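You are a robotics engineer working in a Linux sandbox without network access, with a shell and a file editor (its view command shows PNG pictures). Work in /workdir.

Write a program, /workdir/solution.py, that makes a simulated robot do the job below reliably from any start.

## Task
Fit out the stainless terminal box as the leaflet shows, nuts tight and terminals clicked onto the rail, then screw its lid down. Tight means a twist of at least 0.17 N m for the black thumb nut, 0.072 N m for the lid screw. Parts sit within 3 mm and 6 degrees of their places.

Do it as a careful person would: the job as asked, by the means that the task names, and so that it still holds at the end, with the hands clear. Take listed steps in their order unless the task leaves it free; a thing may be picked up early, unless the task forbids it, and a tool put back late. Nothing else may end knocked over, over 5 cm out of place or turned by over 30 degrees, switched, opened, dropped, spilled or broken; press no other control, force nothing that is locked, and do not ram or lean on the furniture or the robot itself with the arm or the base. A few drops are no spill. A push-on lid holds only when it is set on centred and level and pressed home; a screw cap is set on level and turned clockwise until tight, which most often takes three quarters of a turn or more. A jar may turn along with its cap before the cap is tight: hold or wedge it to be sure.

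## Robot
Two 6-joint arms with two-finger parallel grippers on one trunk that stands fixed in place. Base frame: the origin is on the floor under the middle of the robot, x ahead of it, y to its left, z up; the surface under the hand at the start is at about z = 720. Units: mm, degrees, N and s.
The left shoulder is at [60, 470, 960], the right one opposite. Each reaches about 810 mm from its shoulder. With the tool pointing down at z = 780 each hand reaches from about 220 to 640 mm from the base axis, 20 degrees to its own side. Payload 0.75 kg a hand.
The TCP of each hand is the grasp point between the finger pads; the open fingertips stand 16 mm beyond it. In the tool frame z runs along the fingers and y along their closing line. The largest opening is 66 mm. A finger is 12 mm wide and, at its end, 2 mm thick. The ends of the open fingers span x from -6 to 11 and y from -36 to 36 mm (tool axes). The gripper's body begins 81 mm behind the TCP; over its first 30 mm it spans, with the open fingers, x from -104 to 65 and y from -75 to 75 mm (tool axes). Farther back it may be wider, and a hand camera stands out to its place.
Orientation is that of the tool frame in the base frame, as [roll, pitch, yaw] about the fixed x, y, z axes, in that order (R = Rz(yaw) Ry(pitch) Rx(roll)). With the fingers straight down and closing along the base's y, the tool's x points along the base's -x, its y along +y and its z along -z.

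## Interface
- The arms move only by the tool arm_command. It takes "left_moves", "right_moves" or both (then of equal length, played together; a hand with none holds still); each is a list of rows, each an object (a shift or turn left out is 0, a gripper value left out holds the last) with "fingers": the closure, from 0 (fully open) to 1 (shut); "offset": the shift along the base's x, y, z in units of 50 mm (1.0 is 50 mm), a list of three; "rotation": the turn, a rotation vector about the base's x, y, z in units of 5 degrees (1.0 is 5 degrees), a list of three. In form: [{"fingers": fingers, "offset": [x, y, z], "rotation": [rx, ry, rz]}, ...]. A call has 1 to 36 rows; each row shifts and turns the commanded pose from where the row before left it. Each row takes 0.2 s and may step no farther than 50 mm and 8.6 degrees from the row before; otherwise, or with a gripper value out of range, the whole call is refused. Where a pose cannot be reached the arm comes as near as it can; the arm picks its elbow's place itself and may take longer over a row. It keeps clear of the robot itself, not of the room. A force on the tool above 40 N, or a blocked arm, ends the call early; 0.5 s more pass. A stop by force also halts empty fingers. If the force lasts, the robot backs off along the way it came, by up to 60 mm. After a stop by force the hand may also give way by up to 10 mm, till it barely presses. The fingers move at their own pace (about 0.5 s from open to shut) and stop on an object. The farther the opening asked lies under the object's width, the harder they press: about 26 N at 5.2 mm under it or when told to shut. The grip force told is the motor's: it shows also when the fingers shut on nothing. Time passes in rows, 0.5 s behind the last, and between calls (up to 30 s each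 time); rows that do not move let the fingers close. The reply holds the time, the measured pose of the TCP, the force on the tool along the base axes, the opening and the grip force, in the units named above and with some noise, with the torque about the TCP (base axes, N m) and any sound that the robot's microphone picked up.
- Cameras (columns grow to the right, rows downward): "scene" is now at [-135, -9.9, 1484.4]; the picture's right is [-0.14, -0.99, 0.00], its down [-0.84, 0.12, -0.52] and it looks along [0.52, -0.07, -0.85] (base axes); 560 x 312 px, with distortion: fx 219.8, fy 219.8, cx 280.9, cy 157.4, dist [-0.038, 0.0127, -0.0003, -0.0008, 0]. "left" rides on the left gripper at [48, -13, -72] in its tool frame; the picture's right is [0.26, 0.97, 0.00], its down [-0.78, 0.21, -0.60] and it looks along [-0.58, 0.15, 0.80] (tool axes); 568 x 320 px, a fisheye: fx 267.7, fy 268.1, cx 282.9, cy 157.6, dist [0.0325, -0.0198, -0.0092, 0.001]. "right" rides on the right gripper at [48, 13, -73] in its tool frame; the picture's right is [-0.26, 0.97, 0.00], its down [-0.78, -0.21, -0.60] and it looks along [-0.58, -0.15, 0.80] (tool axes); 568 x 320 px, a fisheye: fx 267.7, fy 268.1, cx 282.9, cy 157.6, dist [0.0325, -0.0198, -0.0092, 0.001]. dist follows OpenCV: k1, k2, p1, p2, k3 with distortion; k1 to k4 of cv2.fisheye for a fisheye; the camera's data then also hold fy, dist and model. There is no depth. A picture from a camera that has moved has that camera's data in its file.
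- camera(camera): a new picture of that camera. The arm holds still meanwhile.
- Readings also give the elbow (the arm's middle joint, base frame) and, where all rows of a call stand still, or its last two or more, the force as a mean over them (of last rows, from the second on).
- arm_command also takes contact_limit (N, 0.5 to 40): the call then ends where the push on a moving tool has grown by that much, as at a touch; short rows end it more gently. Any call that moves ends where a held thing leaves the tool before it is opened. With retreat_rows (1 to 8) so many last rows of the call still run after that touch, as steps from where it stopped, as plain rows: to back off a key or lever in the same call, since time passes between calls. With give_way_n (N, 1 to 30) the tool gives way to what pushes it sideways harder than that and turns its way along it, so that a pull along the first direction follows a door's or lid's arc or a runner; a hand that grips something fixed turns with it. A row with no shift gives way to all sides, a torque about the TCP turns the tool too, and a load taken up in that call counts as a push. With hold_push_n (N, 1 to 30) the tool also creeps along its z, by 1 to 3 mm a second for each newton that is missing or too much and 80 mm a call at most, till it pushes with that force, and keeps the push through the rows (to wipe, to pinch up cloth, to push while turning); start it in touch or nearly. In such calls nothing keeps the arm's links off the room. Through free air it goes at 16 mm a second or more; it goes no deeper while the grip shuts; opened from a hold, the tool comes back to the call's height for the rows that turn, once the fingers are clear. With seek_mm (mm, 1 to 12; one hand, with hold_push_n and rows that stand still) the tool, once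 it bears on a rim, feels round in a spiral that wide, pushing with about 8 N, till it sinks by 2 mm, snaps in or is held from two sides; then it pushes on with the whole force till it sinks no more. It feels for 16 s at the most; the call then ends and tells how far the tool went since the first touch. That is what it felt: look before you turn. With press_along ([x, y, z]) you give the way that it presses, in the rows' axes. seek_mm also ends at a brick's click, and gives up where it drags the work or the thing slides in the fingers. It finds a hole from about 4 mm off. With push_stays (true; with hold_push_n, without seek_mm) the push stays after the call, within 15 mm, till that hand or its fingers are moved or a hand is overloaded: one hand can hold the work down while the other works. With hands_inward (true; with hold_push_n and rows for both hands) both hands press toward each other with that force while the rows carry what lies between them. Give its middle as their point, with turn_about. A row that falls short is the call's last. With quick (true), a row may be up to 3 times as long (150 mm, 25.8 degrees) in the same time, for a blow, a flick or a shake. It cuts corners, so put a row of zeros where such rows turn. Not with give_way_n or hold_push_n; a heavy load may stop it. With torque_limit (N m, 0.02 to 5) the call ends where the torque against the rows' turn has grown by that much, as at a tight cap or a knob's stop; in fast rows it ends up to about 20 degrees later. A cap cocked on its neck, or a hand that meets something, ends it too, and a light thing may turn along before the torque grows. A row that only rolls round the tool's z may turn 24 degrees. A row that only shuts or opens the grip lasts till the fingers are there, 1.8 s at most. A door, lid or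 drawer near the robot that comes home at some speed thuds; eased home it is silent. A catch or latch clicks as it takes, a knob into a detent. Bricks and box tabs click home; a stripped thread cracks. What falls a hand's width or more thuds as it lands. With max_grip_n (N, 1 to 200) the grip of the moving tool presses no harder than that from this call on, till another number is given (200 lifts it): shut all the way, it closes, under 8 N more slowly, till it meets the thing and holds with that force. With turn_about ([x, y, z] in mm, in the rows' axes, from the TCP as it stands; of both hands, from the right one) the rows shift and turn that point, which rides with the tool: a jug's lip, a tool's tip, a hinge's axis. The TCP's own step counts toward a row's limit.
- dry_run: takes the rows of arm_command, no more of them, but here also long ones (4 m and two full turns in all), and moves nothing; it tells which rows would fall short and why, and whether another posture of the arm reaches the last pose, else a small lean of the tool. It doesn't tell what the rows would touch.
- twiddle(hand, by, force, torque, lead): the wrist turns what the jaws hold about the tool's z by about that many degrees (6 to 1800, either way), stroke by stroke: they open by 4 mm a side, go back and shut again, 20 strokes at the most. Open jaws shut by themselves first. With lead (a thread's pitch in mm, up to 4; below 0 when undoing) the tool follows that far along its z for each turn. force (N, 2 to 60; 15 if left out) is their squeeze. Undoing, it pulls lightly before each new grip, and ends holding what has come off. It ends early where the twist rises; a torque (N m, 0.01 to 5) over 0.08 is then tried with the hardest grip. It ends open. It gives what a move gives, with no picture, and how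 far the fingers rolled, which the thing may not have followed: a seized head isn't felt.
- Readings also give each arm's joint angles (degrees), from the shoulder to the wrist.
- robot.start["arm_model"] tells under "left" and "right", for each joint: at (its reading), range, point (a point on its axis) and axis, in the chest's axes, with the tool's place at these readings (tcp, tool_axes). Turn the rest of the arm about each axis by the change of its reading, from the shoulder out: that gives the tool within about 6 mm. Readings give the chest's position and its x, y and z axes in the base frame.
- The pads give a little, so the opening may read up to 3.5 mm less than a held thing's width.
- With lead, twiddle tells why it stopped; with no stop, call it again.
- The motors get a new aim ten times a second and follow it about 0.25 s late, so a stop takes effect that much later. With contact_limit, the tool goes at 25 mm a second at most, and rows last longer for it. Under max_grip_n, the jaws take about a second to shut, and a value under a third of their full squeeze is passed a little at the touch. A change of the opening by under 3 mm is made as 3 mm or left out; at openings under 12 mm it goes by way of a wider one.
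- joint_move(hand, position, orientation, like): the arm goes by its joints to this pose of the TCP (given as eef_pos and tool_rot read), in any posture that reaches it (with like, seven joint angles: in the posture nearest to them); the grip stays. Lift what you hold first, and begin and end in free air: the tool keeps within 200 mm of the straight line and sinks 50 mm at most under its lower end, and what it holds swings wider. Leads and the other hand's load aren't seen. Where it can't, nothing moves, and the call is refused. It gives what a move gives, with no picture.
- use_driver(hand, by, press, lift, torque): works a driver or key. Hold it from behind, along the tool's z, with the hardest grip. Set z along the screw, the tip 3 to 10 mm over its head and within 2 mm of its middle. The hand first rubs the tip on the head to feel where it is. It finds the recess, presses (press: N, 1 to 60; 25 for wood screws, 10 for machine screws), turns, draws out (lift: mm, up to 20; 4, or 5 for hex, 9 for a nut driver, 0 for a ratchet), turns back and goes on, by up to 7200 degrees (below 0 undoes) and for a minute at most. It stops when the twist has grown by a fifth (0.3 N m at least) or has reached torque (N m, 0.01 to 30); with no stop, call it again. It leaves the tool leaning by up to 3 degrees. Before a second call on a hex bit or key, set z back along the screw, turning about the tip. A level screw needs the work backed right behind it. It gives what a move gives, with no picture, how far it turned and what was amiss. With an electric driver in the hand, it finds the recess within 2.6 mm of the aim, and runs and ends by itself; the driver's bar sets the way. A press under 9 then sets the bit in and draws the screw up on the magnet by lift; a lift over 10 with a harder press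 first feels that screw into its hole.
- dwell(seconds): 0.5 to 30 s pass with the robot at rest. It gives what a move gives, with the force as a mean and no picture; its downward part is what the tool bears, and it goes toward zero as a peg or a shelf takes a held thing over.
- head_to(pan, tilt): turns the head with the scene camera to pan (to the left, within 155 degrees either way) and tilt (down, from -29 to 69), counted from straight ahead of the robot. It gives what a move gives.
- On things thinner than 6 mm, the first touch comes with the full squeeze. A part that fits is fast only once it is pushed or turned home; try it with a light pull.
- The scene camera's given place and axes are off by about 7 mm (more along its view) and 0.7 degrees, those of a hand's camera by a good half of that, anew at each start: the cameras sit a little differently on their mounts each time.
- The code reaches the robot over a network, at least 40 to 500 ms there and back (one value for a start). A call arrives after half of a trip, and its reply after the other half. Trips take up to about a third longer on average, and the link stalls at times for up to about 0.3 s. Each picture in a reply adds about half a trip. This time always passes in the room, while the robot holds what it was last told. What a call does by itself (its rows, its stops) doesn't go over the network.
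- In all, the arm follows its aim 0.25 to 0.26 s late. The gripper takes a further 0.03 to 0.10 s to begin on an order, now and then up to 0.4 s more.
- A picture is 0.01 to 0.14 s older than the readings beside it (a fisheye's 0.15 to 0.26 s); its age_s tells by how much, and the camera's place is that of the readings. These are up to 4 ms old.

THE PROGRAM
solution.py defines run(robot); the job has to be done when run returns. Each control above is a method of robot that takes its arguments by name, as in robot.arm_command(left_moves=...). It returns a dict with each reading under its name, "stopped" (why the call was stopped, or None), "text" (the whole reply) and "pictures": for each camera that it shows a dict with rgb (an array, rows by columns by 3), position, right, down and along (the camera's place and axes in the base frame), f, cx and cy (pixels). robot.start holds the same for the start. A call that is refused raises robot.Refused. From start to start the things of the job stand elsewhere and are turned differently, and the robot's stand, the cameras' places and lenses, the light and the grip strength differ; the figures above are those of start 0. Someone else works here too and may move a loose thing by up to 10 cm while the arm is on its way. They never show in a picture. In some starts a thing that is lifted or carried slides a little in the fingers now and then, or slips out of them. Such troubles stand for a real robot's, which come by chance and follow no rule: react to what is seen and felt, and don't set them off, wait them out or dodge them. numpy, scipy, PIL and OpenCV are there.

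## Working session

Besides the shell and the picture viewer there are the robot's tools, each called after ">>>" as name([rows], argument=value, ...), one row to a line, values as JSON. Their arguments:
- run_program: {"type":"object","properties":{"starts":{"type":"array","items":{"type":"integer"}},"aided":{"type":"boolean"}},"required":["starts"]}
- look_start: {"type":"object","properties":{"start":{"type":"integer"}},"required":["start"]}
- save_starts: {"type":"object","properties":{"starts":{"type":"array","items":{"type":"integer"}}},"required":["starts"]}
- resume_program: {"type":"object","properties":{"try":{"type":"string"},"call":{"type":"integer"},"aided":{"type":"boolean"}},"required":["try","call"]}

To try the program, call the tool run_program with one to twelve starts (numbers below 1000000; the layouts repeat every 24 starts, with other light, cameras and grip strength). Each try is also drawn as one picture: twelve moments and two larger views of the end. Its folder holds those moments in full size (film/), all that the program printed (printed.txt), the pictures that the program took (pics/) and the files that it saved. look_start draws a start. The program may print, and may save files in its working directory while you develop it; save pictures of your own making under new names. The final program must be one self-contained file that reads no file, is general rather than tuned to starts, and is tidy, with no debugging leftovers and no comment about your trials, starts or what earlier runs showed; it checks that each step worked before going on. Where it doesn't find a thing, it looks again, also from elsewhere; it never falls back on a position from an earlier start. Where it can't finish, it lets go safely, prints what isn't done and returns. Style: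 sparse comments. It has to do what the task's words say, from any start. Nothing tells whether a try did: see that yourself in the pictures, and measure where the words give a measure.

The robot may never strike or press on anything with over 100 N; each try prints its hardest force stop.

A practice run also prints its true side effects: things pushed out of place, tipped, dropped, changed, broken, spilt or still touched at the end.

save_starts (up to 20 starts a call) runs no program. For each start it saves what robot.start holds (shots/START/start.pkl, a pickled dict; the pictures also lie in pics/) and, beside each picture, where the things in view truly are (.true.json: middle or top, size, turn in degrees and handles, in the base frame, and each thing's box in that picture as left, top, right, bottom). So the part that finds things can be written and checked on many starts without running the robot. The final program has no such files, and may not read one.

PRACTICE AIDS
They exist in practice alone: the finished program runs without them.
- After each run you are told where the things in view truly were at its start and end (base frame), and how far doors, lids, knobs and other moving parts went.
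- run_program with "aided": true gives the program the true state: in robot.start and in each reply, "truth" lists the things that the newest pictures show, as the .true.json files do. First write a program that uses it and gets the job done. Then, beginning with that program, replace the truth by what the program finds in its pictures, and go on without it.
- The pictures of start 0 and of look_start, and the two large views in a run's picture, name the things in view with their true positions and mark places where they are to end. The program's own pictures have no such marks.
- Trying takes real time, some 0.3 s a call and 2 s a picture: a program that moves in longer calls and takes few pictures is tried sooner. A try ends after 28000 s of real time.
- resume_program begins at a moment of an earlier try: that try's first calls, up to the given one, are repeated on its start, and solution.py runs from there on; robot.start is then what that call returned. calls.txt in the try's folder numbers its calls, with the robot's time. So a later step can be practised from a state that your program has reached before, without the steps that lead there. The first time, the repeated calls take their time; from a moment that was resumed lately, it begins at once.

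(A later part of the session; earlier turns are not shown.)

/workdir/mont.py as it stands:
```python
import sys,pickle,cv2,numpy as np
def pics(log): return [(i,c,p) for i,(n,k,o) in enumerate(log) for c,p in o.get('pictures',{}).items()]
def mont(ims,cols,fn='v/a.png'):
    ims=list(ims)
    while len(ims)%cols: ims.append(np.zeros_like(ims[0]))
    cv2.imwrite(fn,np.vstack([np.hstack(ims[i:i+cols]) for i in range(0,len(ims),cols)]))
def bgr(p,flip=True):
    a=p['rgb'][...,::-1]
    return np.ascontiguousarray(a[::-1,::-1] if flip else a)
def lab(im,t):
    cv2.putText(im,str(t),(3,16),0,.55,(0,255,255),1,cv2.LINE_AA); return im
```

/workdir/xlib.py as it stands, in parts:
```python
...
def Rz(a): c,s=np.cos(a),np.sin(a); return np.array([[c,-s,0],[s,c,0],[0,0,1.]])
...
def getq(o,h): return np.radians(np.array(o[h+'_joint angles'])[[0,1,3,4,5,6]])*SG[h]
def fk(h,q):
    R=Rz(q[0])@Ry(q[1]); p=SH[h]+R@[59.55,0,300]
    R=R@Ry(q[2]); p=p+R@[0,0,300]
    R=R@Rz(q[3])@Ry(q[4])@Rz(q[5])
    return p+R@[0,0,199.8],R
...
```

```bash
mkdir -p /workdir/src; cd /workdir; cat > src/a_geom.py <<'E'
import numpy as np
import cv2
from scipy import ndimage
from scipy.spatial import ConvexHull
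from scipy.spatial.transform import Rotation

TABLE = 720.0
EX, EY, EZ = np.eye(3)


# ---------------------------------------------------------------- poses

def unit(v):
    v = np.asarray(v, float)
    return v / np.maximum(np.linalg.norm(v, axis=-1, keepdims=True), 1e-12)


def turn(v):
    """Rotation matrix of a rotation vector in degrees."""
    return cv2.Rodrigues(np.radians(np.asarray(v, float)))[0]


def turn_of(R):
    return Rotation.from_matrix(R).as_rotvec(degrees=True)


def pose(p=(0, 0, 0), R=None):
    T = np.eye(4)
    T[:3, 3] = p
    if R is not None:
        T[:3, :3] = R
    return T


def shift(x=0.0, y=0.0, z=0.0):
    return pose((x, y, z))


def spin(x=0.0, y=0.0, z=0.0):
    return pose(R=turn((x, y, z)))


def inv(T):
    return pose(-T[:3, :3].T @ T[:3, 3], T[:3, :3].T)


def apply(T, P):
    return np.asarray(P, float) @ T[:3, :3].T + T[:3, 3]


def nudge(T, d):
    """Shift by d[:3] and turn by d[3:] about the pose's own origin, in base axes."""
    return pose(T[:3, 3] + d[:3], turn(d[3:]) @ T[:3, :3])


def gap(A, B):
    """The nudge that takes B to A."""
    return np.r_[A[:3, 3] - B[:3, 3], turn_of(A[:3, :3] @ B[:3, :3].T)]


def heading(v):
    return np.degrees(np.arctan2(v[1], v[0]))


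def wrap(a, period=360.0):
    return (a + period / 2) % period - period / 2


# ---------------------------------------------------------------- solids

class Solid:
    """A convex body with its sharp edges; round ones also know their axis."""

    def __init__(self, points, edges=(), tag="", barrel=None):
        self.points = np.asarray(points, float)
        self.edges = np.asarray(edges, int).reshape(-1, 2)
        self.tag, self.barrel = tag, barrel
        planes = ConvexHull(self.points).equations
        self.planes = planes[np.unique(planes.round(4) + 0.0, axis=0, return_index=True)[1]]


def arrange(points, axes):
    return np.asarray(points, float)[..., [axes.index(a) for a in "xyz"]]


def prism(outline, lo, hi, axes="xyz", tag=""):
    n = len(outline)
    points = [(u, v, w) for w in (lo, hi) for u, v in outline]
    edges = [e for i in range(n) for e in ((i, (i + 1) % n), (n + i, n + (i + 1) % n), (i, n + i))]
    return Solid(arrange(points, axes), edges, tag)


def block(x0, x1, y0, y1, z0, z1, tag=""):
    return prism([(x0, y0), (x1, y0), (x1, y1), (x0, y1)], z0, z1, tag=tag)


def circle(u, v, r, n=16):
    a = (np.arange(n) + 0.5) * 2 * np.pi / n
    r = r * (1 + 3.3 / n ** 2)
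    return np.c_[u + r * np.cos(a), v + r * np.sin(a)]


def cylinder(u, v, r, lo, hi, axes="xyz", tag="", n=16):
    s = prism(circle(u, v, r, n), lo, hi, axes, tag)
    s.edges = s.edges[np.abs(s.edges[:, 0] - s.edges[:, 1]) != n]
    s.barrel = (arrange((u, v, lo), axes), arrange((u, v, hi), axes), r)
    return s


def decal(outline, w, axes="xyz", tag=""):
    return arrange([(u, v, w) for u, v in outline], axes), tag


def rect(u0, u1, v0, v1):
    return [(u0, v0), (u1, v0), (u1, v1), (u0, v1)]


class Model:
    """A rigid part: convex solids, flat marks on them, and points along all its edges."""

    def __init__(self, solids, marks=(), step=2.0):
        self.solids = solids
        self.planes = np.concatenate([s.planes for s in solids])
        self.first = np.cumsum([0] + [len(s.planes) for s in solids[:-1]])
        self.corners = np.concatenate([s.points for s in solids])
        self.middle = (self.corners.min(0) + self.corners.max(0)) / 2
        self.radius = np.linalg.norm(self.corners - self.middle, axis=1).max()
        lines = [(s.points[a], s.points[b], s.tag, True) for s in solids for a, b in s.edges]
        lines += [(p[i - 1], p[i], tag, False) for p, tag in marks for i in range(len(p))]
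        self.ends = np.array([l[:2] for l in lines]).reshape(-1, 2, 3)
        count = np.maximum(1, np.linalg.norm(self.ends[:, 1] - self.ends[:, 0], axis=1) // step).astype(int)
        line = np.repeat(np.arange(len(lines)), count)
        frac = np.concatenate([(np.arange(c) + 0.5) / c for c in count] + [[]])
        along = self.ends[line, 1] - self.ends[line, 0]
        P, T = self.ends[line, 0] + along * frac[:, None], unit(along)
        keep = ~np.array([l[3] for l in lines], bool)[line] | self.creased(P, T)
        self.P, self.T, self.line, self.frac = P[keep], T[keep], line[keep], frac[keep]
        self.tags = np.array([l[2] for l in lines], str)[self.line]

    def depth(self, P):
        """Signed distance to the surface, negative inside (a lower bound outside)."""
        d = P @ self.planes[:, :3].T + self.planes[:, 3]
        return np.maximum.reduceat(d, self.first, axis=1).min(1)

    def creased(self, P, T):
        u = unit(np.cross(T, (0.31, 0.57, 0.76)))
        v = np.cross(T, u)
        inside = sum((self.depth(P + 0.05 * (np.cos(a) * u + np.sin(a) * v)) < 0).astype(int)
                     for a in np.arange(24) * np.pi / 12)
        return (inside != 12) & (inside != 24)

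    def entry(self, eye, rays):
        """How far along each ray the part begins (inf: missed)."""
        out = np.full(len(rays), np.inf)
        to = self.middle - eye
        near = np.linalg.norm(np.cross(unit(rays), to), axis=1) < self.radius
        if near.any():
            slope = rays[near] @ self.planes[:, :3].T
            slope[np.abs(slope) < 1e-9] = 1e-9
            t = -(self.planes[:, :3] @ eye + self.planes[:, 3]) / slope
            t_in = np.maximum.reduceat(np.where(slope < 0, t, 0), self.first, axis=1)
            t_out = np.minimum.reduceat(np.where(slope > 0, t, np.inf), self.first, axis=1)
            out[near] = np.where(t_in < t_out - 1e-4, t_in, np.inf).min(1)
        return out

    def limbs(self, eye):
        """Points on the outlines of the round solids, as seen from eye."""
        P, T, tags = [np.zeros((0, 3))], [np.zeros((0, 3))], []
        for s in self.solids:
            if s.barrel:
                a, b, r = s.barrel
                axis = unit(b - a)
                e = eye - a - axis * ((eye - a) @ axis)
                c = r / max(np.linalg.norm(e), 1e-6)
                if c < 0.5:
                    n = int(min(12, max(1, np.linalg.norm(b - a) // 1.5)))
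                    for side in (-1, 1):
                        out = c * unit(e) + side * np.sqrt(1 - c * c) * np.cross(axis, unit(e))
                        P.append(a + r * out + np.outer((np.arange(n) + 0.5) / n, b - a))
                        T.append(np.tile(axis, (n, 1)))
                        tags += [s.tag] * n
        return np.concatenate(P), np.concatenate(T), np.array(tags, str)
E
cat > ba.py <<'E'
# offline bundle adjustment of camera poses, object poses and shape parameters
import sys; sys.path.insert(0,'src')
from a_geom import *
import pickle, scipy.sparse as sp
from scipy.sparse.linalg import spsolve
np.set_printoptions(precision=2,suppress=True,linewidth=170)
K=(267.7,268.1,282.9,157.6); KD=np.array([0.0325,-0.0198,-0.0092,0.001])
def proj(P,K=K,k=KD):
    r=np.hypot(P[:,0],P[:,1])+1e-9; t=np.minimum(np.arctan2(r,P[:,2]),1.3); t2=t*t
    d=t*(1+t2*(k[0]+t2*(k[1]+t2*(k[2]+t2*k[3]))))/r
    return np.c_[K[0]*d*P[:,0]+K[2],K[1]*d*P[:,1]+K[3]]
def unproj(U,K=K,k=KD):
    U=np.asarray(U,float).reshape(-1,2); x=(U[:,0]-K[2])/K[0]; y=(U[:,1]-K[3])/K[1]; d=np.hypot(x,y)+1e-9; t=d.copy()
    for _ in range(8): t2=t*t; t=d/(1+t2*(k[0]+t2*(k[1]+t2*(k[2]+t2*k[3]))))
    return np.c_[np.sin(t)*x/d,np.sin(t)*y/d,np.cos(t)]
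def campose(p):
    U,_,V=np.linalg.svd(np.array([p['right'],p['down'],p['along']]).T); return pose(p['position'],U@V)
def samples(C,model,T,others,mask,space=2.0):
    eye=apply(inv(T),C[:3,3]); lp,lt,ltag=model.limbs(eye)
    P=np.r_[model.P,lp]; D=np.r_[model.T,lt]; idx=np.r_[np.arange(len(model.P)),-np.ones(len(lp),int)]; tags=np.r_[model.tags,ltag]
    M=inv(C)@T; Q=apply(M,P); U=proj(Q); U2=proj(apply(M,P+.1*D)); t=U2-U; ln=np.linalg.norm(t,axis=1)
    k=(U[:,0]>3)&(U[:,0]<564)&(U[:,1]>3)&(U[:,1]<316)&(Q[:,2]>0.4*np.linalg.norm(Q,axis=1))&(ln*np.linalg.norm(Q,axis=1)>.1*268*.25)
    k[k]=~mask[U[k,1].round().astype(int),U[k,0].round().astype(int)]
    d=np.linalg.norm(Q,axis=1)
    k[k]=model.entry(eye,P[k]-eye)>1-np.where(idx[k]<0,3,.25)/d[k]
    W=apply(T,P)
    for m,To in others:
        if k.any():
            I=inv(To); e=apply(I,C[:3,3]); k[k]=m.entry(e,apply(I,W[k])-e)>1-.3/d[k]
    n=unit(np.c_[-t[:,1],t[:,0]])
    P,U,n,idx,tags=P[k],U[k],n[k],idx[k],tags[k]
    Mi=inv(M)
    h=[np.isfinite(model.entry(eye,unproj(U+s*.4*n)@Mi[:3,:3].T)) for s in (1,-1)]
    sil=h[0]!=h[1]; n[h[0]&sil]*=-1
    return P,U,n,idx,tags,sil
def search(img,U,n,W,sig=None,cap=25):
    s=np.arange(-W-1,W+1.01,.5); t=np.c_[n[:,1],-n[:,0]]
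    pr=0
    for o in (-.8,0,.8):
        X=(U[:,None]+s[None,:,None]*n[:,None]+o*t[:,None]).astype(np.float32)
        pr=pr+cv2.remap(img,X[...,0],X[...,1],cv2.INTER_CUBIC,borderMode=cv2.BORDER_REPLICATE)/3
    g=np.linalg.norm(pr[:,2:]-pr[:,:-2],axis=2); s=s[1:-1]
    pk=(g[:,1:-1]>=g[:,2:])&(g[:,1:-1]>g[:,:-2])
    sc=np.minimum(g[:,1:-1],cap+.1*g[:,1:-1])*pk*np.exp(-.5*(s[1:-1]/(sig or W*.7))**2)
    j=sc.argmax(1)+1; r=np.arange(len(U)); a,b,c=g[r,j-1],g[r,j],g[r,j+1]
    off=s[j]+.25*(a-c)/np.minimum(a-2*b+c,-1e-6)
    return off,np.where(sc.max(1)>0,b,0)
def fmask(rgbs):
    m=np.percentile(np.array([r.max(2) for r in rgbs]),85,axis=0)<85
    return cv2.dilate(m.astype(np.uint8),np.ones((9,9),np.uint8))>0
def draw(rgb,C,scene,mask,z=3,col=None):
    im=cv2.resize(rgb[...,::-1],None,fx=z,fy=z,interpolation=cv2.INTER_CUBIC)
    for i,(m,T) in enumerate(scene):
        P,U,n,idx,tags,sil=samples(C,m,T,scene[:i]+scene[i+1:],mask)
        for u,s in zip(U,sil): cv2.circle(im,tuple(np.round(((u+.5)*z-.5)*16).astype(int)),12,(0,0,255) if s else (0,255,255),-1,cv2.LINE_AA,4)
    return np.ascontiguousarray(im[::-1,::-1])
E
cat > shapes0.py <<'E'
from ba import *
S=dict(t_l=24,t_w=6,t_f=4.5,t_fw=6,t_h=32.5,t_cu=8,t_cv=8,
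 n_r=12,n_h=28,n_k=15,n_hr=7,n_hole=3.5,
 p_l=94,p_w=50,p_t=2,p_hx=80,p_hy=0,p_hr=4,p_bx=32,p_by0=36,p_by1=48,p_bh=20,p_sx0=-60,p_sx1=54,p_sy0=-44,p_sy1=-32,
 r_l=92,r_w=17.5,r_iw=12.5,r_h=15,r_t=1.5,r_px0=-64,r_px1=-59,r_pw=17,r_ph=34,r_hx=80,r_hr=4,
 l_l=124,l_w=79,l_h=10,l_hx=110,l_hy=65,l_hr=3,l_wx0=38,l_wx1=95,l_wy=50,l_kx=23,l_ky=7,l_kz0=17,l_kz1=37,
 b_l=120,b_w=75,b_h=72,b_t=1.5,b_nx0=33,b_nx1=63,b_nz=42,b_hx=110,b_hy=65,b_hr=2.7,b_c=8,b_cz=72,b_cz0=62,b_sx=80,b_sy=0,b_sr=3,b_sz=35,b_fz=2,b_px=80,b_py=40,b_pr=5,b_pz=8,
 j_g=1,j_w=12,j_l=26,j_h=14,
 s_l=70,s_w=10,s_h=16,s_p=40,s_r=2.3)
def terminal(s):
    l,w,f,h=s['t_l'],s['t_w'],s['t_f'],s['t_h']
    return Model([prism([(-l,f),(l,f),(l,h-s['t_cv']),(l-s['t_cu'],h),(-l+s['t_cu'],h),(-l,h-s['t_cv'])],-w,w,'yzx')]+[block(-w,w,k*l,k*(l-s['t_fw']),0,f,'foot') for k in(-1,1)])
def nut(s): return Model([cylinder(0,0,s['n_r'],s['n_k'],s['n_h'],n=24),cylinder(0,0,s['n_hr'],0,s['n_k'])],[decal(circle(0,0,s['n_hole']),s['n_h'])])
def plate(s):
    return Model([block(-s['p_l'],s['p_l'],-s['p_w'],s['p_w'],0,s['p_t']),block(-s['p_bx'],s['p_bx'],s['p_by0'],s['p_by1'],s['p_t'],s['p_bh'],'bar')],
     [decal(circle(k*s['p_hx'],s['p_hy'],s['p_hr']),s['p_t'],tag='hole') for k in(-1,1)]+[decal(rect(s['p_sx0'],s['p_sx1'],s['p_sy0'],s['p_sy1']),s['p_t'],tag='strip')],4)
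def rail(s):
    l,w,i,h,t=[s['r_'+k] for k in('l','w','iw','h','t')]
    return Model([block(-l,l,-i,i,0,t)]+[block(-l,l,k*i,k*(i+t),0,h-t) for k in(-1,1)]+[block(-l,l,k*i,k*w,h-t,h) for k in(-1,1)]+[block(s['r_px0'],s['r_px1'],-s['r_pw'],s['r_pw'],h,s['r_ph'],'part')],
      [decal(circle(k*s['r_hx'],0,s['r_hr']),t,tag='hole') for k in(-1,1)],3)
def lid(s):
    h=s['l_h']
    return Model([block(-s['l_l'],s['l_l'],-s['l_w'],s['l_w'],0,h),block(-s['l_kx'],s['l_kx'],-s['l_ky'],s['l_ky'],s['l_kz0'],s['l_kz1'],'knob')],
     [decal(circle(a*s['l_hx'],b*s['l_hy'],s['l_hr']),h,tag='hole') for a in(-1,1) for b in(-1,1)]+[decal(rect(k*s['l_wx0'],k*s['l_wx1'],-s['l_wy'],s['l_wy']),h,tag='win') for k in(-1,1)],4)
def box(s):
    l,w,h,t,n0,n1,nz=[s['b_'+k] for k in('l','w','h','t','nx0','nx1','nz')]
    so=[block(-l,l,-w,w,0,s['b_fz'],'floor'),block(-l,l,w-t,w,0,h),block(-l,l,-w,-w+t,0,nz),block(-n0,n0,-w,-w+t,nz,h)]; mk=[]
    for k in(-1,1):
        so+=[block(k*l,k*(l-t),-w,w,0,h),block(k*n1,k*l,-w,-w+t,nz,h),cylinder(k*s['b_sx'],s['b_sy'],s['b_sr'],s['b_pz'],s['b_sz'],tag='stud',n=8),cylinder(k*s['b_sx'],s['b_sy'],s['b_pr'],s['b_fz'],s['b_pz'],tag='post',n=12)]
        for j in(-1,1):
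            x,y,c=k*s['b_hx'],j*s['b_hy'],s['b_c']; g,jw,jl,jh=[s['j_'+q] for q in'g w l h'.split()]
            so+=[block(x-c,x+c,y-c,y+c,s['b_cz0'],s['b_cz'],'corner'),cylinder(k*s['b_px'],s['b_sy']+j*s['b_py'],s['b_pr'],s['b_fz'],s['b_pz'],tag='post',n=12),
              block(k*(l+g),k*(l+g+jw),j*(w-jl),j*(w+g+jw),0,jh,'jig'),block(k*(l-jl),k*(l+g),j*(w+g),j*(w+g+jw),0,jh,'jig')]
            mk+=[decal(circle(x,y,s['b_hr'],12),s['b_cz'],tag='hole')]
    return Model(so,mk,4)
def strip(s):
    return Model([block(-s['s_l'],s['s_l'],-s['s_w'],s['s_w'],0,s['s_h'])],[decal(circle(k*s['s_p'],0,s['s_r'],12),s['s_h']) for k in(-1.5,-.5,.5,1.5)],3)
B=dict(t=terminal,n=nut,p=plate,r=rail,l=lid,b=box,s=strip)
E
cat > t1.py <<'E'
from shapes0 import *
from mont import *
import xlib as X
L=pickle.load(open('runs/005_start0/log.pkl','rb'))
tr=L[0][2]['truth']
M={k:f(S) for k,f in B.items()}
objs=[]
for t in tr:
    c=np.array(t['centre']); n=t['name']
    if 'terminal rail'==n: objs.append(['r',pose([c[0],c[1],720],turn([0,0,t['yaw']]))])
    elif 'plate' in n: objs.append(['p',pose([c[0],c[1],720],turn([0,0,t['yaw']]))])
    elif 'lid' in n and 'screw' not in n: objs.append(['l',pose([c[0],c[1],720],turn([0,0,t['yaw']]))])
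    elif 'nut' in n: objs.append(['n',pose([c[0],c[1],720])])
    elif t['size'][1]==48: objs.append(['t',pose(c,turn([0,0,t['yaw']]))@spin(y=90)@shift(z=-16.5),n,t['yaw']])
objs.append(['b',pose([492,-30,720],turn([0,0,-92]))])
objs.append(['s',pose([545,-290,720],turn([0,0,-92]))])
PI=[(i,c,p) for i,c,p in pics(L) if c!='scene' and i<121]
mask={h:fmask([p['rgb'] for i,c,p in PI if c==h]) for h in('left','right')}
pickle.dump((objs,mask),open('ba0.pkl','wb'))
ims=[]
for i,c,p in PI[:2]:
    C=campose(p); tp=np.array(L[0][2][c+'_eef_pos'])
    if c=='right':
        Z=X.Rz(X.getq(L[0][2],c)[0]); C=shift(*(tp+Z@[5.82,-23.87,13.04]))@spin(*(Z@[9.85,1.13,1.42]))@shift(*-tp)@C
    ims.append(draw(p['rgb'],C,[(M[o[0]],o[1]) for o in objs],mask[c],2))
mont(ims,1)
E
time python3 t1.py
```

```text
real	0m3.557s
user	0m3.253s
sys	0m0.573s
```

View /workdir/v/a.png

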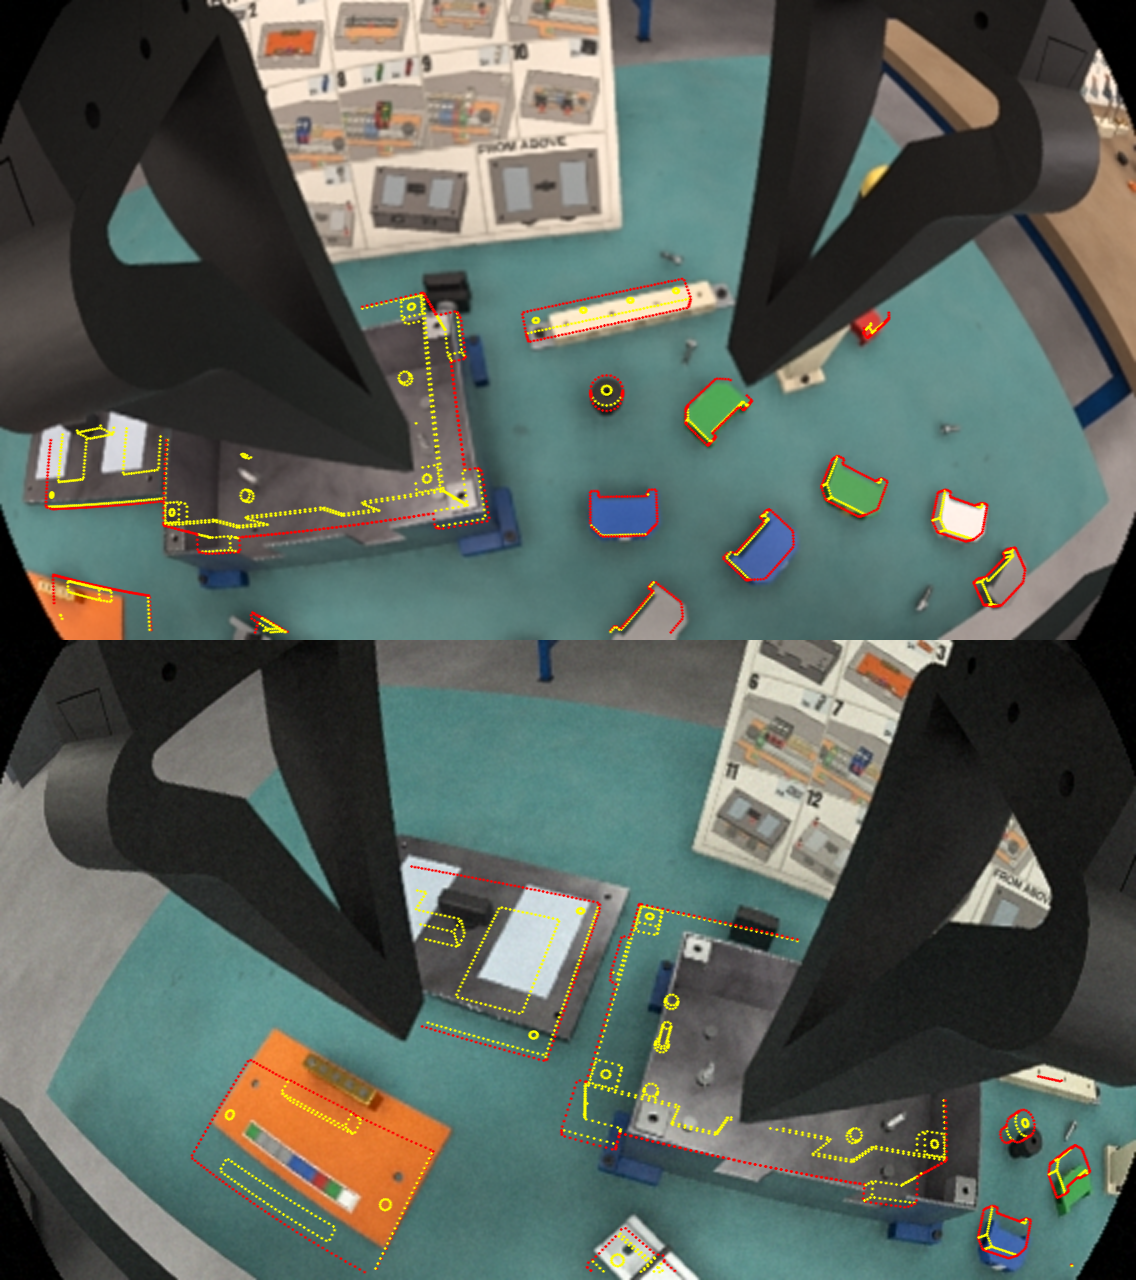

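```bash
cd /workdir; cat >> ba.py <<'E'
def prep(rgb,s=.6): return cv2.GaussianBlur(rgb.astype(np.float32),(0,0),s)
def jac_world(C,W,n,pivot):
    # d(n.u)/d(nudge of the points about pivot)
    I=inv(C); U=proj(apply(I,W)); g=np.stack([((proj(apply(I,W+e*.01))-U)*n).sum(1)/.01 for e in np.eye(3)],1)
    return np.c_[g,np.cross(W-pivot,g)*np.pi/180]
def gather(img,C,scene,mask,Wd,only=None,silonly=False,gmin=4):
    out=[]
    for i,(m,T) in enumerate(scene):
        if only is not None and i not in only: continue
        c=apply(inv(C)@T,m.middle)
        if c[2]<-m.radius or np.linalg.norm(c)>700: continue
        P,U,n,idx,tags,sil=samples(C,m,T,scene[:i]+scene[i+1:],mask)
        if len(P)==0: continue
        _,k=np.unique(np.c_[U//2,np.round(np.arctan2(n[:,1],n[:,0])%np.pi*2)],axis=0,return_index=True)
        if silonly: k=k[sil[k]]
        if len(k)==0: continue
        off,g=search(img,U[k],n[k],Wd)
        out.append(dict(i=i,P=P[k],U=U[k]+off[:,None]*n[k],n=n[k],idx=idx[k],g=g,off=off,sil=sil[k],tags=tags[k]))
    return out
def icp_cam(img,C,scene,mask,Ws,only=None,sig=(15,15,15,4,4,4)):
    C0=C
    for Wd in Ws:
        G=gather(img,C,scene,mask,Wd,only,silonly=Wd>3)
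        if not G: return C,0,0
        W=np.concatenate([apply(scene[g['i']][1],g['P']) for g in G]); U,n,gr=[np.concatenate([g[k] for g in G]) for k in('U','n','g')]
        for _ in range(3):
            r=((proj(apply(inv(C),W))-U)*n).sum(1); J=-jac_world(C,W,n,C[:3,3]); w=np.minimum(gr/20,1)/(1+(r/(Wd*.3))**2)/(Wd*.5)**2
            Pm=np.diag(1/np.array(sig)**2.)
            C=nudge(C,-np.linalg.solve(J.T@(J*w[:,None])+Pm,J.T@(w*r)+Pm@gap(C,C0)))
    return C,((abs(r)<.8)&(gr>6)).mean(),len(r)
E
cat > t2.py <<'E'
from shapes0 import *
from mont import *
import xlib as X
from scipy.optimize import least_squares
L=pickle.load(open('runs/005_start0/log.pkl','rb'))
objs,mask=pickle.load(open('ba0.pkl','rb'))
M={k:f(S) for k,f in B.items()}
scene=[(M[o[0]],o[1]) for o in objs]; known=[i for i,o in enumerate(objs) if o[0] not in 'bs']
PI=[(i,c,p) for i,c,p in pics(L) if c!='scene' and i<121]
def rd(i,c):
    o=L[max(i-1,0)][2]; return X.getq(o,c),pose(o[c+'_eef_pos'],Rotation.from_euler('xyz',o[c+'_tool_rot'],degrees=True).as_matrix())
def pred(x,i,c,p):
    q,T=rd(i,c); return shift(*x[6:9])@pose(*X.fk(c,q+np.radians(x[:6])))@shift(*x[9:12])@inv(pose(*X.fk(c,q)))@campose(p)
sig=np.array([1,1,1,5,4,4,3,3,3,3,3,3.])
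res={}
rng=np.random.default_rng(0)
for c in('right','left'):
    x=np.zeros(12); done=[]
    for i,cc,p in PI:
        if cc!=c: continue
        img=prep(p['rgb']); C=pred(x,i,c,p)
        if i==0 and c=='right':
            tp=rd(0,c)[1][:3,3]; Z=X.Rz(X.getq(L[0][2],c)[0]); C=shift(*(tp+Z@[5.82,-23.87,13.04]))@spin(*(Z@[9.85,1.13,1.42]))@shift(*-tp)@C
        best=None
        for k in range(4):
            C1,sc,n=icp_cam(img,nudge(C,rng.normal(size=6)*[4,4,4,1.5,1.5,1.5]*(k>0)),scene,mask[c],[16,12,8,5,3,2],known)
            if best is None or sc>best[1]: best=(C1,sc,n)
            if sc>.6: break
        print(i,c,round(best[1],2),best[2],gap(best[0],C),gap(best[0],campose(p)),flush=True)
        res[i,c]=best
        if best[1]>.4 and best[2]>150:
            done.append((i,p,best[0]))
            x=least_squares(lambda x:np.concatenate([gap(pred(x,i,c,p),C)/[2,2,2,.5,.5,.5] for i,p,C in done]+[x/sig]),x,loss='soft_l1').x
    print(x)
    for i,cc,p in PI:
        if cc==c: res[i,c]+=(pred(x,i,c,p),)
pickle.dump(res,open('ba1.pkl','wb'))
E
time python3 t2.py
```

```text
0 right 0.78 912 [-25.14  23.02 -14.6   -3.46  -4.25  -0.31] [ 4.21 -1.74  4.81  3.31  2.99  1.14]
7 right 0.8 474 [-5.46  0.03  0.14 -0.41 -1.18  0.39] [ 1.51 -1.12  3.91  3.39  0.46 -1.12]
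10 right 0.74 585 [-0.74 -0.62 -0.88 -0.29  0.32 -0.12] [ 1.1  -4.86  1.44  0.51  1.58 -1.95]
13 right 0.78 515 [-3.45 -2.47 -0.98 -0.1  -0.57 -0.41] [ 0.34 -5.09  0.55  1.53 -0.8  -2.46]
16 right 0.65 827 [ 0.75 -0.03  0.08  0.28  0.18 -0.1 ] [ 2.7  -4.31  1.49  2.3   2.66 -1.47]
19 right 0.72 834 [-0.36 -0.72  0.09  0.44 -0.29  0.11] [ 1.81 -6.39  0.32  3.51  1.67 -1.18]
24 right 0.61 244 [-3.23  0.47  0.95  0.07 -1.49 -0.11] [-1.43 -3.81  3.59  4.58 -1.12 -0.68]
27 right 0.47 277 [-4.04 -0.66 -2.3   0.45 -2.33 -0.24] [-3.8  -6.22 -0.71  1.84 -1.84 -2.  ]
30 right 0.85 336 [-1.07  0.71  1.99 -0.23 -0.29 -0.36] [-1.24 -5.87  2.81  2.16 -1.45 -2.27]
35 right 0.51 324 [ 4.78 -2.59  1.71  1.19  2.08  0.42] [ 6.41 -6.51  5.34  5.68  2.86 -0.43]
38 right 0.68 303 [-2.07  0.27 -0.54  0.31 -0.88 -0.3 ] [-1.59 -5.19  1.19  1.74  0.34 -1.91]
41 right 0.76 408 [ 1.1   0.35  0.72 -0.14  0.05  0.42] [ 1.18 -5.9   1.97  2.24 -0.95 -1.55]
46 right 0.53 243 [ 0.04 -3.25  3.76 -0.56  0.09  0.23] [  1.91 -10.8    4.67   2.99   0.11   0.25]
51 right 0.68 877 [-1.97 -0.92  0.3  -0.42  0.05  0.1 ] [ 4.89 -3.25  5.9   3.06  3.54  0.28]
54 right 0.5 612 [-10.51  12.76  12.6    0.72   0.72   0.06] [-5.59 10.22 14.32  1.21  4.69 -0.26]
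59 right 0.63 635 [-0.18 -0.68  1.04 -0.64  0.21 -0.14] [ 2.53 -4.3   3.06  0.56  1.44 -1.71]
62 right 0.59 494 [ 3.28 -2.06 -1.62  0.16  1.13 -0.15] [ 6.85 -7.05 -1.25  3.18  3.31 -0.84]
67 right 0.65 543 [-4.48 -1.24  1.43  0.24 -0.49  0.43] [-2.16 -6.22  2.71  1.15  2.48  0.03]
72 right 0.57 472 [11.61 -6.76 -5.63  1.16  1.97  0.82] [ 12.86 -12.86  -3.96   4.06   2.91   0.33]
[-1.62 -0.24  0.41  4.15 -0.63 -3.26 -1.01 -0.98 -0.12  1.1   1.72 -1.78]
0 left 0.69 951 [ 1.61  3.27  7.06 -0.44  2.17  4.13] [ 1.61  3.27  7.06 -0.44  2.17  4.13]
78 left 0.73 350 [-0.85  0.34 -1.87 -0.11 -0.11  0.32] [ 3.59  3.21  3.64 -1.65  1.87  5.35]
83 left 0.74 427 [ 0.3  -2.05  0.43 -0.46  0.18  0.27] [-0.48  1.68  5.46 -1.59  3.13  4.95]
88 left 0.58 388 [ 1.94 -1.88 -0.01  0.44  0.54  0.43] [ 4.72  1.05  3.64 -1.63  1.7   6.56]
93 left 0.59 488 [ 0.01  1.05  0.82  0.04 -0.15  0.54] [-0.07  0.77  5.54 -2.84  2.28  5.27]
98 left 0.57 586 [ 0.36 -2.37 -1.1   0.22  0.54 -0.4 ] [ 4.01  2.82  4.15 -1.16  1.91  4.86]
103 left 0.52 618 [ 1.36  0.13 -1.17  0.13 -0.21  0.2 ] [ 4.51 -2.13  5.55  0.02  1.69  5.64]
108 left 0.59 623 [-0.26  2.54  0.61 -0.11  0.16  0.16] [ 3.5   1.94  3.87 -1.    1.31  6.76]
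113 left 0.62 632 [-0.02  0.79  1.71 -0.11  0.2   0.51] [ 1.53 -1.59  5.43 -2.85  2.36  6.07]
118 left 0.41 508 [ 3.06 -6.44  1.29  0.65  0.33 -0.9 ] [ 1.55 -2.65  4.11 -0.21  2.28  5.01]
[ 0.69  0.01 -0.38 -2.31  1.41 -3.8   2.1   0.73  0.82  0.1   2.34 -1.73]
real	0m28.222s
user	0m28.398s
sys	0m0.296s
```

```bash
cd /workdir; cat > t3.py <<'E'
from shapes0 import *
from mont import *
L=pickle.load(open('runs/005_start0/log.pkl','rb'))
objs,mask=pickle.load(open('ba0.pkl','rb')); res=pickle.load(open('ba1.pkl','rb'))
M={k:f(S) for k,f in B.items()}
PI=[(i,c,p) for i,c,p in pics(L) if c!='scene' and i<121]
C={(i,c):res[i,c][0] if i not in(54,72,118) else res[i,c][3] for i,c,p in PI}
def ortho(keys,z,x0,x1,y0,y1,s):
    out=[]
    for i,c,p in PI:
        if (i,c) not in keys: continue
        X,Y=np.meshgrid(np.arange(x1,x0,-1/s),np.arange(y1,y0,-1/s),indexing='ij')
        U=proj(apply(inv(C[i,c]),np.c_[X.ravel(),Y.ravel(),np.full(X.size,z)])).astype(np.float32).reshape(*X.shape,2)
        im=cv2.remap(p['rgb'][...,::-1],U[...,0],U[...,1],cv2.INTER_CUBIC)
        for x in range(int(x0//50*50),x1,50):
            for y in range(int(y0//50*50),y1,50): cv2.circle(im,(int((y1-y)*s),int((x1-x)*s)),2,(0,0,255),-1)
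        out.append(lab(im,f'{i}{c} z{z}'))
    return out
k=[(0,'right'),(0,'left')]
mont(ortho(k,720,350,600,-400,150,1.5)+ortho(k,790,350,600,-400,150,1.5)+ortho([(67,'right'),(78,'left')],790,350,600,-400,150,1.5),2)
E
python3 t3.py
```

```text
(no output)
```

View /workdir/v/a.png

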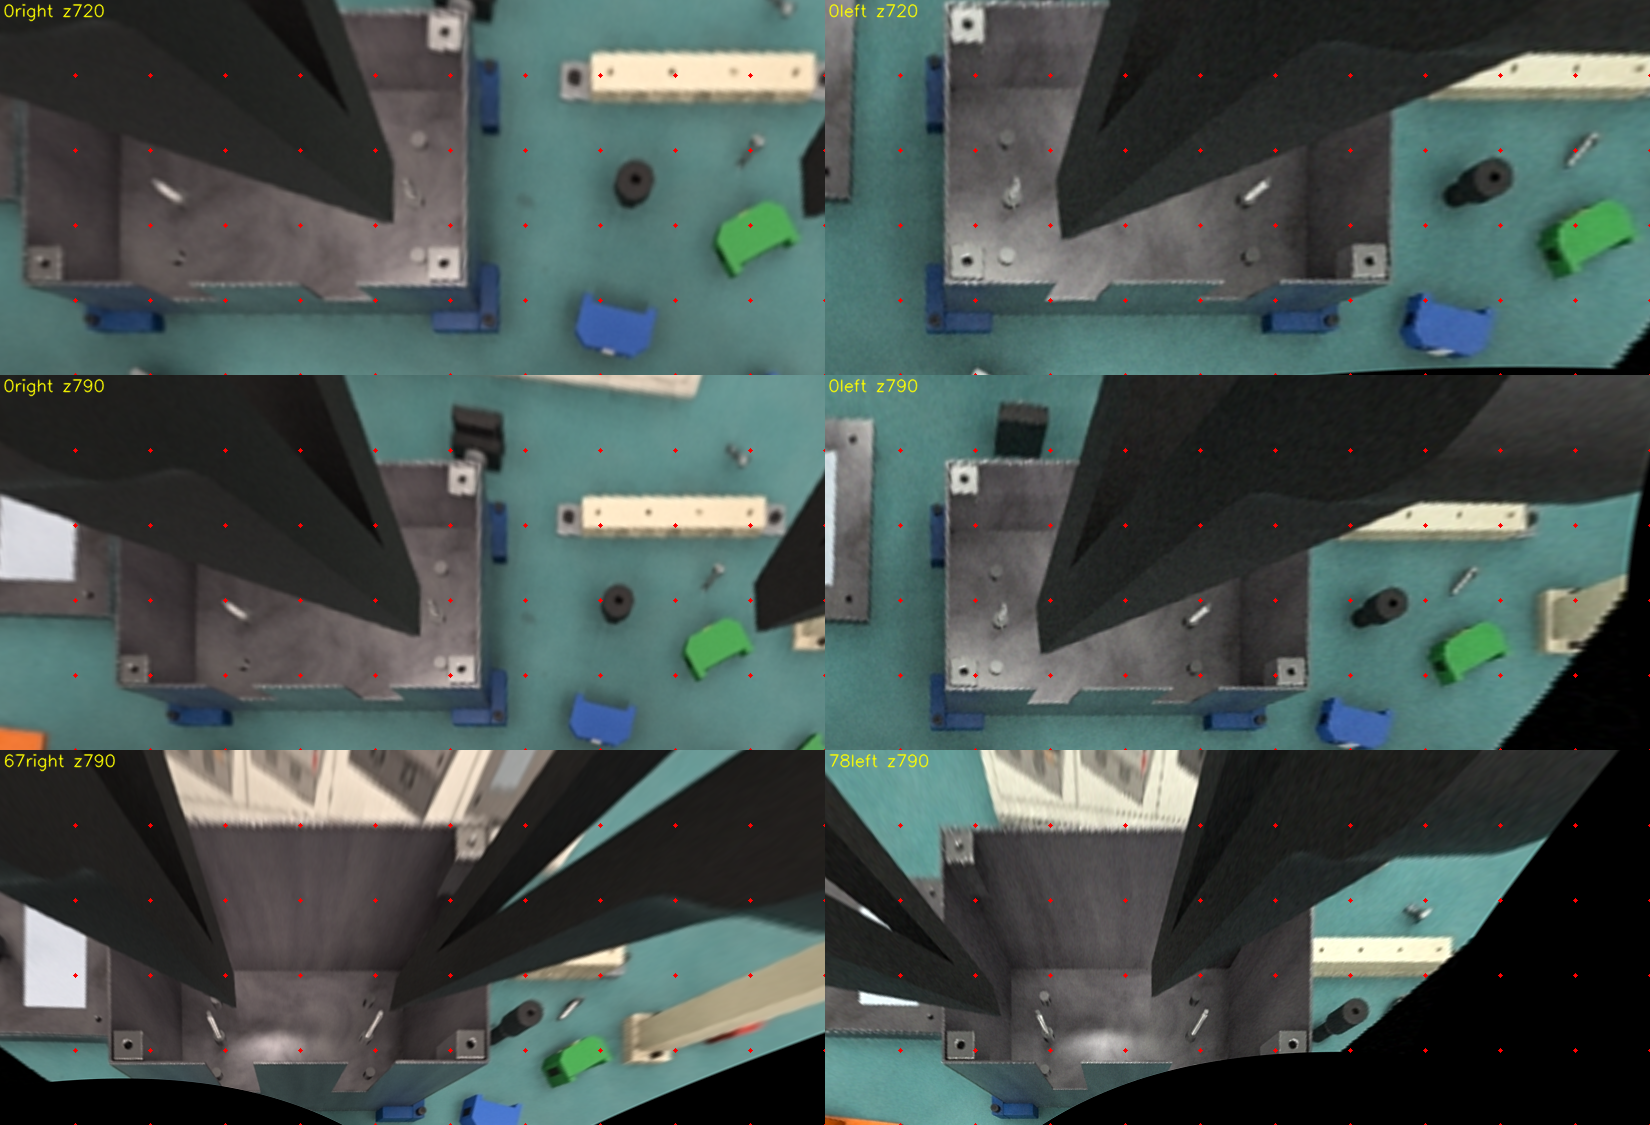

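```bash
cd /workdir; cat >> ba.py <<'E'
def bundle(views,objs,S,B,free,Wd,iters=3,sprior=5.,verbose=True):
    """views: dict(img,C,mask,C0,sig[,objs idx]); objs: dict(k,T,T0,sig). Updates in place."""
    M={k:f(S) for k,f in B.items() if any(o['k']==k for o in objs)}
    dP={}
    for j,name in enumerate(free):
        for k in M:
            if name[0]==k or (name[0],k)==('j','b'):
                m=M[k]; S2=dict(S); S2[name]+=.01; m2=B[k](S2)
                e=m2.ends[m.line]; dP.setdefault(k,[]).append((j,(e[:,0]+(e[:,1]-e[:,0])*m.frac[:,None]-m.P)/.01))
    obs=[]
    for vi,v in enumerate(views):
        ids=v.get('objs',range(len(objs))); scene=[(M[objs[i]['k']],objs[i]['T']) for i in ids]
        for g in gather(v['img'],v['C'],scene,v['mask'],Wd,silonly=False):
            g['v']=vi; g['i']=list(ids)[g['i']]; obs.append(g)
    nv,no=len(views),len(objs); N=6*nv+6*no+len(free); ds=np.zeros(len(free))
    for it in range(iters):
        H=np.zeros((N,N)); b=np.zeros(N)
        for g in obs:
            v,o=views[g['v']],objs[g['i']]; D=dP.get(o['k'],[]); ok=(g['idx']>=0)[:,None]
            P=g['P']+sum((d[g['idx']]*ok*ds[j] for j,d in D),0); W=apply(o['T'],P); C=v['C']
            r=((proj(apply(inv(C),W))-g['U'])*g['n']).sum(1); Jo=jac_world(C,W,g['n'],o['T'][:3,3]); Jc=-jac_world(C,W,g['n'],C[:3,3])
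            gl=Jo[:,:3]@o['T'][:3,:3]
            J=np.column_stack([Jc,Jo]+[(gl*d[g['idx']]*ok).sum(1) for j,d in D]); ix=np.r_[6*g['v']+np.arange(6),6*nv+6*g['i']+np.arange(6),np.array([6*nv+6*no+j for j,d in D],int)]
            w=np.clip((g['g']-2)/20,0,1)/(1+(r/(Wd*.22))**2)/(Wd*.4)**2; g['r']=r
            H[np.ix_(ix,ix)]+=J.T@(J*w[:,None]); b[ix]+=J.T@(w*r)
        for i,(a,k) in enumerate([(v,'C') for v in views]+[(o,'T') for o in objs]):
            ix=6*i+np.arange(6); w=1/np.array(a['sig'],float)**2; H[ix,ix]+=w; b[ix]+=w*gap(a[k],a[k+'0'])
        ix=6*nv+6*no+np.arange(len(free)); H[ix,ix]+=1/sprior**2; b[ix]+=ds/sprior**2
        x=-np.linalg.solve(H,b)
        for i,(a,k) in enumerate([(v,'C') for v in views]+[(o,'T') for o in objs]): a[k]=nudge(a[k],x[6*i:6*i+6])
        ds+=x[ix]
    for j,name in enumerate(free): S[name]+=ds[j]
    r=np.concatenate([g['r'][g['g']>8] for g in obs])
    if verbose: print('W',Wd,'n',len(r),'med',np.median(abs(r)).round(3),flush=True)
    return obs
E
cat > t4.py <<'E'
from shapes0 import *
from mont import *
L=pickle.load(open('runs/005_start0/log.pkl','rb'))
objs,mask=pickle.load(open('ba0.pkl','rb')); res=pickle.load(open('ba1.pkl','rb'))
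PI=[(i,c,p) for i,c,p in pics(L) if c!='scene' and i<121]
views=[]
for i,c,p in PI:
    C=res[i,c][0] if i not in(54,72,118) else res[i,c][3]
    views.append(dict(id=(i,c),rgb=p['rgb'],img=prep(p['rgb']),C=C,C0=res[i,c][3],sig=[5,5,5,2,2,2],mask=mask[c]))
objs[-2][1]=pose([467,-48,720],turn([0,0,-90])); objs[-1][1]=pose([544,-267,720],turn([0,0,-90]))
O=[dict(k=o[0],T=o[1],T0=o[1],sig=[.4,.4,.02,.02,.02,.4] if o[0] not in'bs' else [9,9,.02,.02,.02,3]) for o in objs]
S.update(b_h=74,b_cz=73,b_hx=108,b_hy=63,b_sx=78,b_px=78,b_py=38,p_hx=78,r_hx=78,l_hx=108,l_hy=63,j_l=30,j_w=12,b_nx0=30,b_nx1=60,p_sy0=-42,p_sy1=-28,p_by0=31,p_by1=43,l_wx0=30,l_wx1=92,l_wy=50)
fixed={'t_l','t_w','n_r','n_h','p_l','p_w','r_l','r_w','r_ph','l_l','l_w','b_t','r_t','b_fz','n_hr','b_sr'}
free=[k for k in S if k not in fixed]
for Wd in (10,8,6,5,4,3,3,2,2,1.5):
    bundle(views,O,S,B,free,Wd)
print({k:round(float(v),1) for k,v in S.items()})
for o in O: print(o['k'],gap(o['T'],o['T0']))
for v in views: v.pop('img')
pickle.dump((views,O,S),open('ba2.pkl','wb'))
M={k:f(S) for k,f in B.items()}; sc=[(M[o['k']],o['T']) for o in O]
mont([draw(v['rgb'],v['C'],sc,v['mask'],2)[40:,180:1000] for v in views if v['id'][0] in(51,67,78,88,108,72)],2)
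E
time python3 t4.py
```

```text
W 10 n 24347 med 0.506
W 8 n 23837 med 0.361
W 6 n 23582 med 0.305
W 5 n 23439 med 0.277
W 4 n 23352 med 0.256
W 3 n 23177 med 0.239
W 3 n 23170 med 0.235
W 2 n 22797 med 0.218
W 2 n 22763 med 0.215
W 1.5 n 22450 med 0.208
{'t_l': 24.0, 't_w': 6.0, 't_f': 4.8, 't_fw': 5.8, 't_h': 32.8, 't_cu': 8.1, 't_cv': 8.1, 'n_r': 12.0, 'n_h': 28.0, 'n_k': 15.8, 'n_hr': 7.0, 'n_hole': 3.2, 'p_l': 94.0, 'p_w': 50.0, 'p_t': 2.8, 'p_hx': 77.1, 'p_hy': -0.1, 'p_hr': 3.5, 'p_bx': 34.7, 'p_by0': 33.4, 'p_by1': 45.8, 'p_bh': 20.1, 'p_sx0': -58.1, 'p_sx1': 59.5, 'p_sy0': -40.0, 'p_sy1': -28.0, 'r_l': 92.0, 'r_w': 17.5, 'r_iw': 11.6, 'r_h': 14.7, 'r_t': 1.5, 'r_px0': -62.1, 'r_px1': -59.0, 'r_pw': 17.2, 'r_ph': 34.0, 'r_hx': 77.2, 'r_hr': 3.4, 'l_l': 124.0, 'l_w': 79.0, 'l_h': 10.6, 'l_hx': 108.4, 'l_hy': 63.2, 'l_hr': 2.7, 'l_wx0': 35.0, 'l_wx1': 95.6, 'l_wy': 52.3, 'l_kx': 23.2, 'l_ky': 7.5, 'l_kz0': 16.1, 'l_kz1': 35.2, 'b_l': 120.1, 'b_w': 75.0, 'b_h': 73.5, 'b_t': 1.5, 'b_nx0': 29.9, 'b_nx1': 59.9, 'b_nz': 39.3, 'b_hx': 108.0, 'b_hy': 62.9, 'b_hr': 2.5, 'b_c': 8.7, 'b_cz': 73.5, 'b_cz0': 73.1, 'b_sx': 78.1, 'b_sy': 0.2, 'b_sr': 3.0, 'b_sz': 29.7, 'b_fz': 2.0, 'b_px': 80.1, 'b_py': 38.0, 'b_pr': 4.8, 'b_pz': 8.9, 'j_g': 1.0, 'j_w': 11.5, 'j_l': 29.6, 'j_h': 13.2, 's_l': 76.5, 's_w': 12.2, 's_h': 12.5, 's_p': 44.7, 's_r': 5.2}
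p [-0.17  0.57  0.    0.01 -0.   -0.33]
r [-0.14  0.01 -0.   -0.   -0.    0.3 ]
l [ 0.27  0.36  0.   -0.01  0.    0.38]
n [ 0.86  0.18 -0.01 -0.    0.   -0.  ]
n [-0.42 -0.11 -0.04 -0.    0.    0.  ]
t [ 0.79 -0.75  0.01  0.   -0.    0.97]
t [0.35 0.36 0.   0.   0.   0.64]
t [-0.6  -0.08  0.01 -0.    0.01  0.96]
t [-0.1   0.27  0.   -0.    0.    0.1 ]
t [ 0.27 -0.11  0.01 -0.    0.    0.66]
t [-0.67 -0.15  0.   -0.    0.    0.69]
t [ 0.29 -0.63  0.   -0.   -0.    0.13]
t [-0.47  0.16 -0.   -0.   -0.    0.39]
t [-0.35 -0.23  0.   -0.    0.    0.23]
b [-2.02 -2.12  0.01 -0.04 -0.   -0.02]
s [ 1.43  6.45  0.01 -0.   -0.   -0.06]
real	1m48.026s
user	2m52.214s
sys	0m6.377s
```

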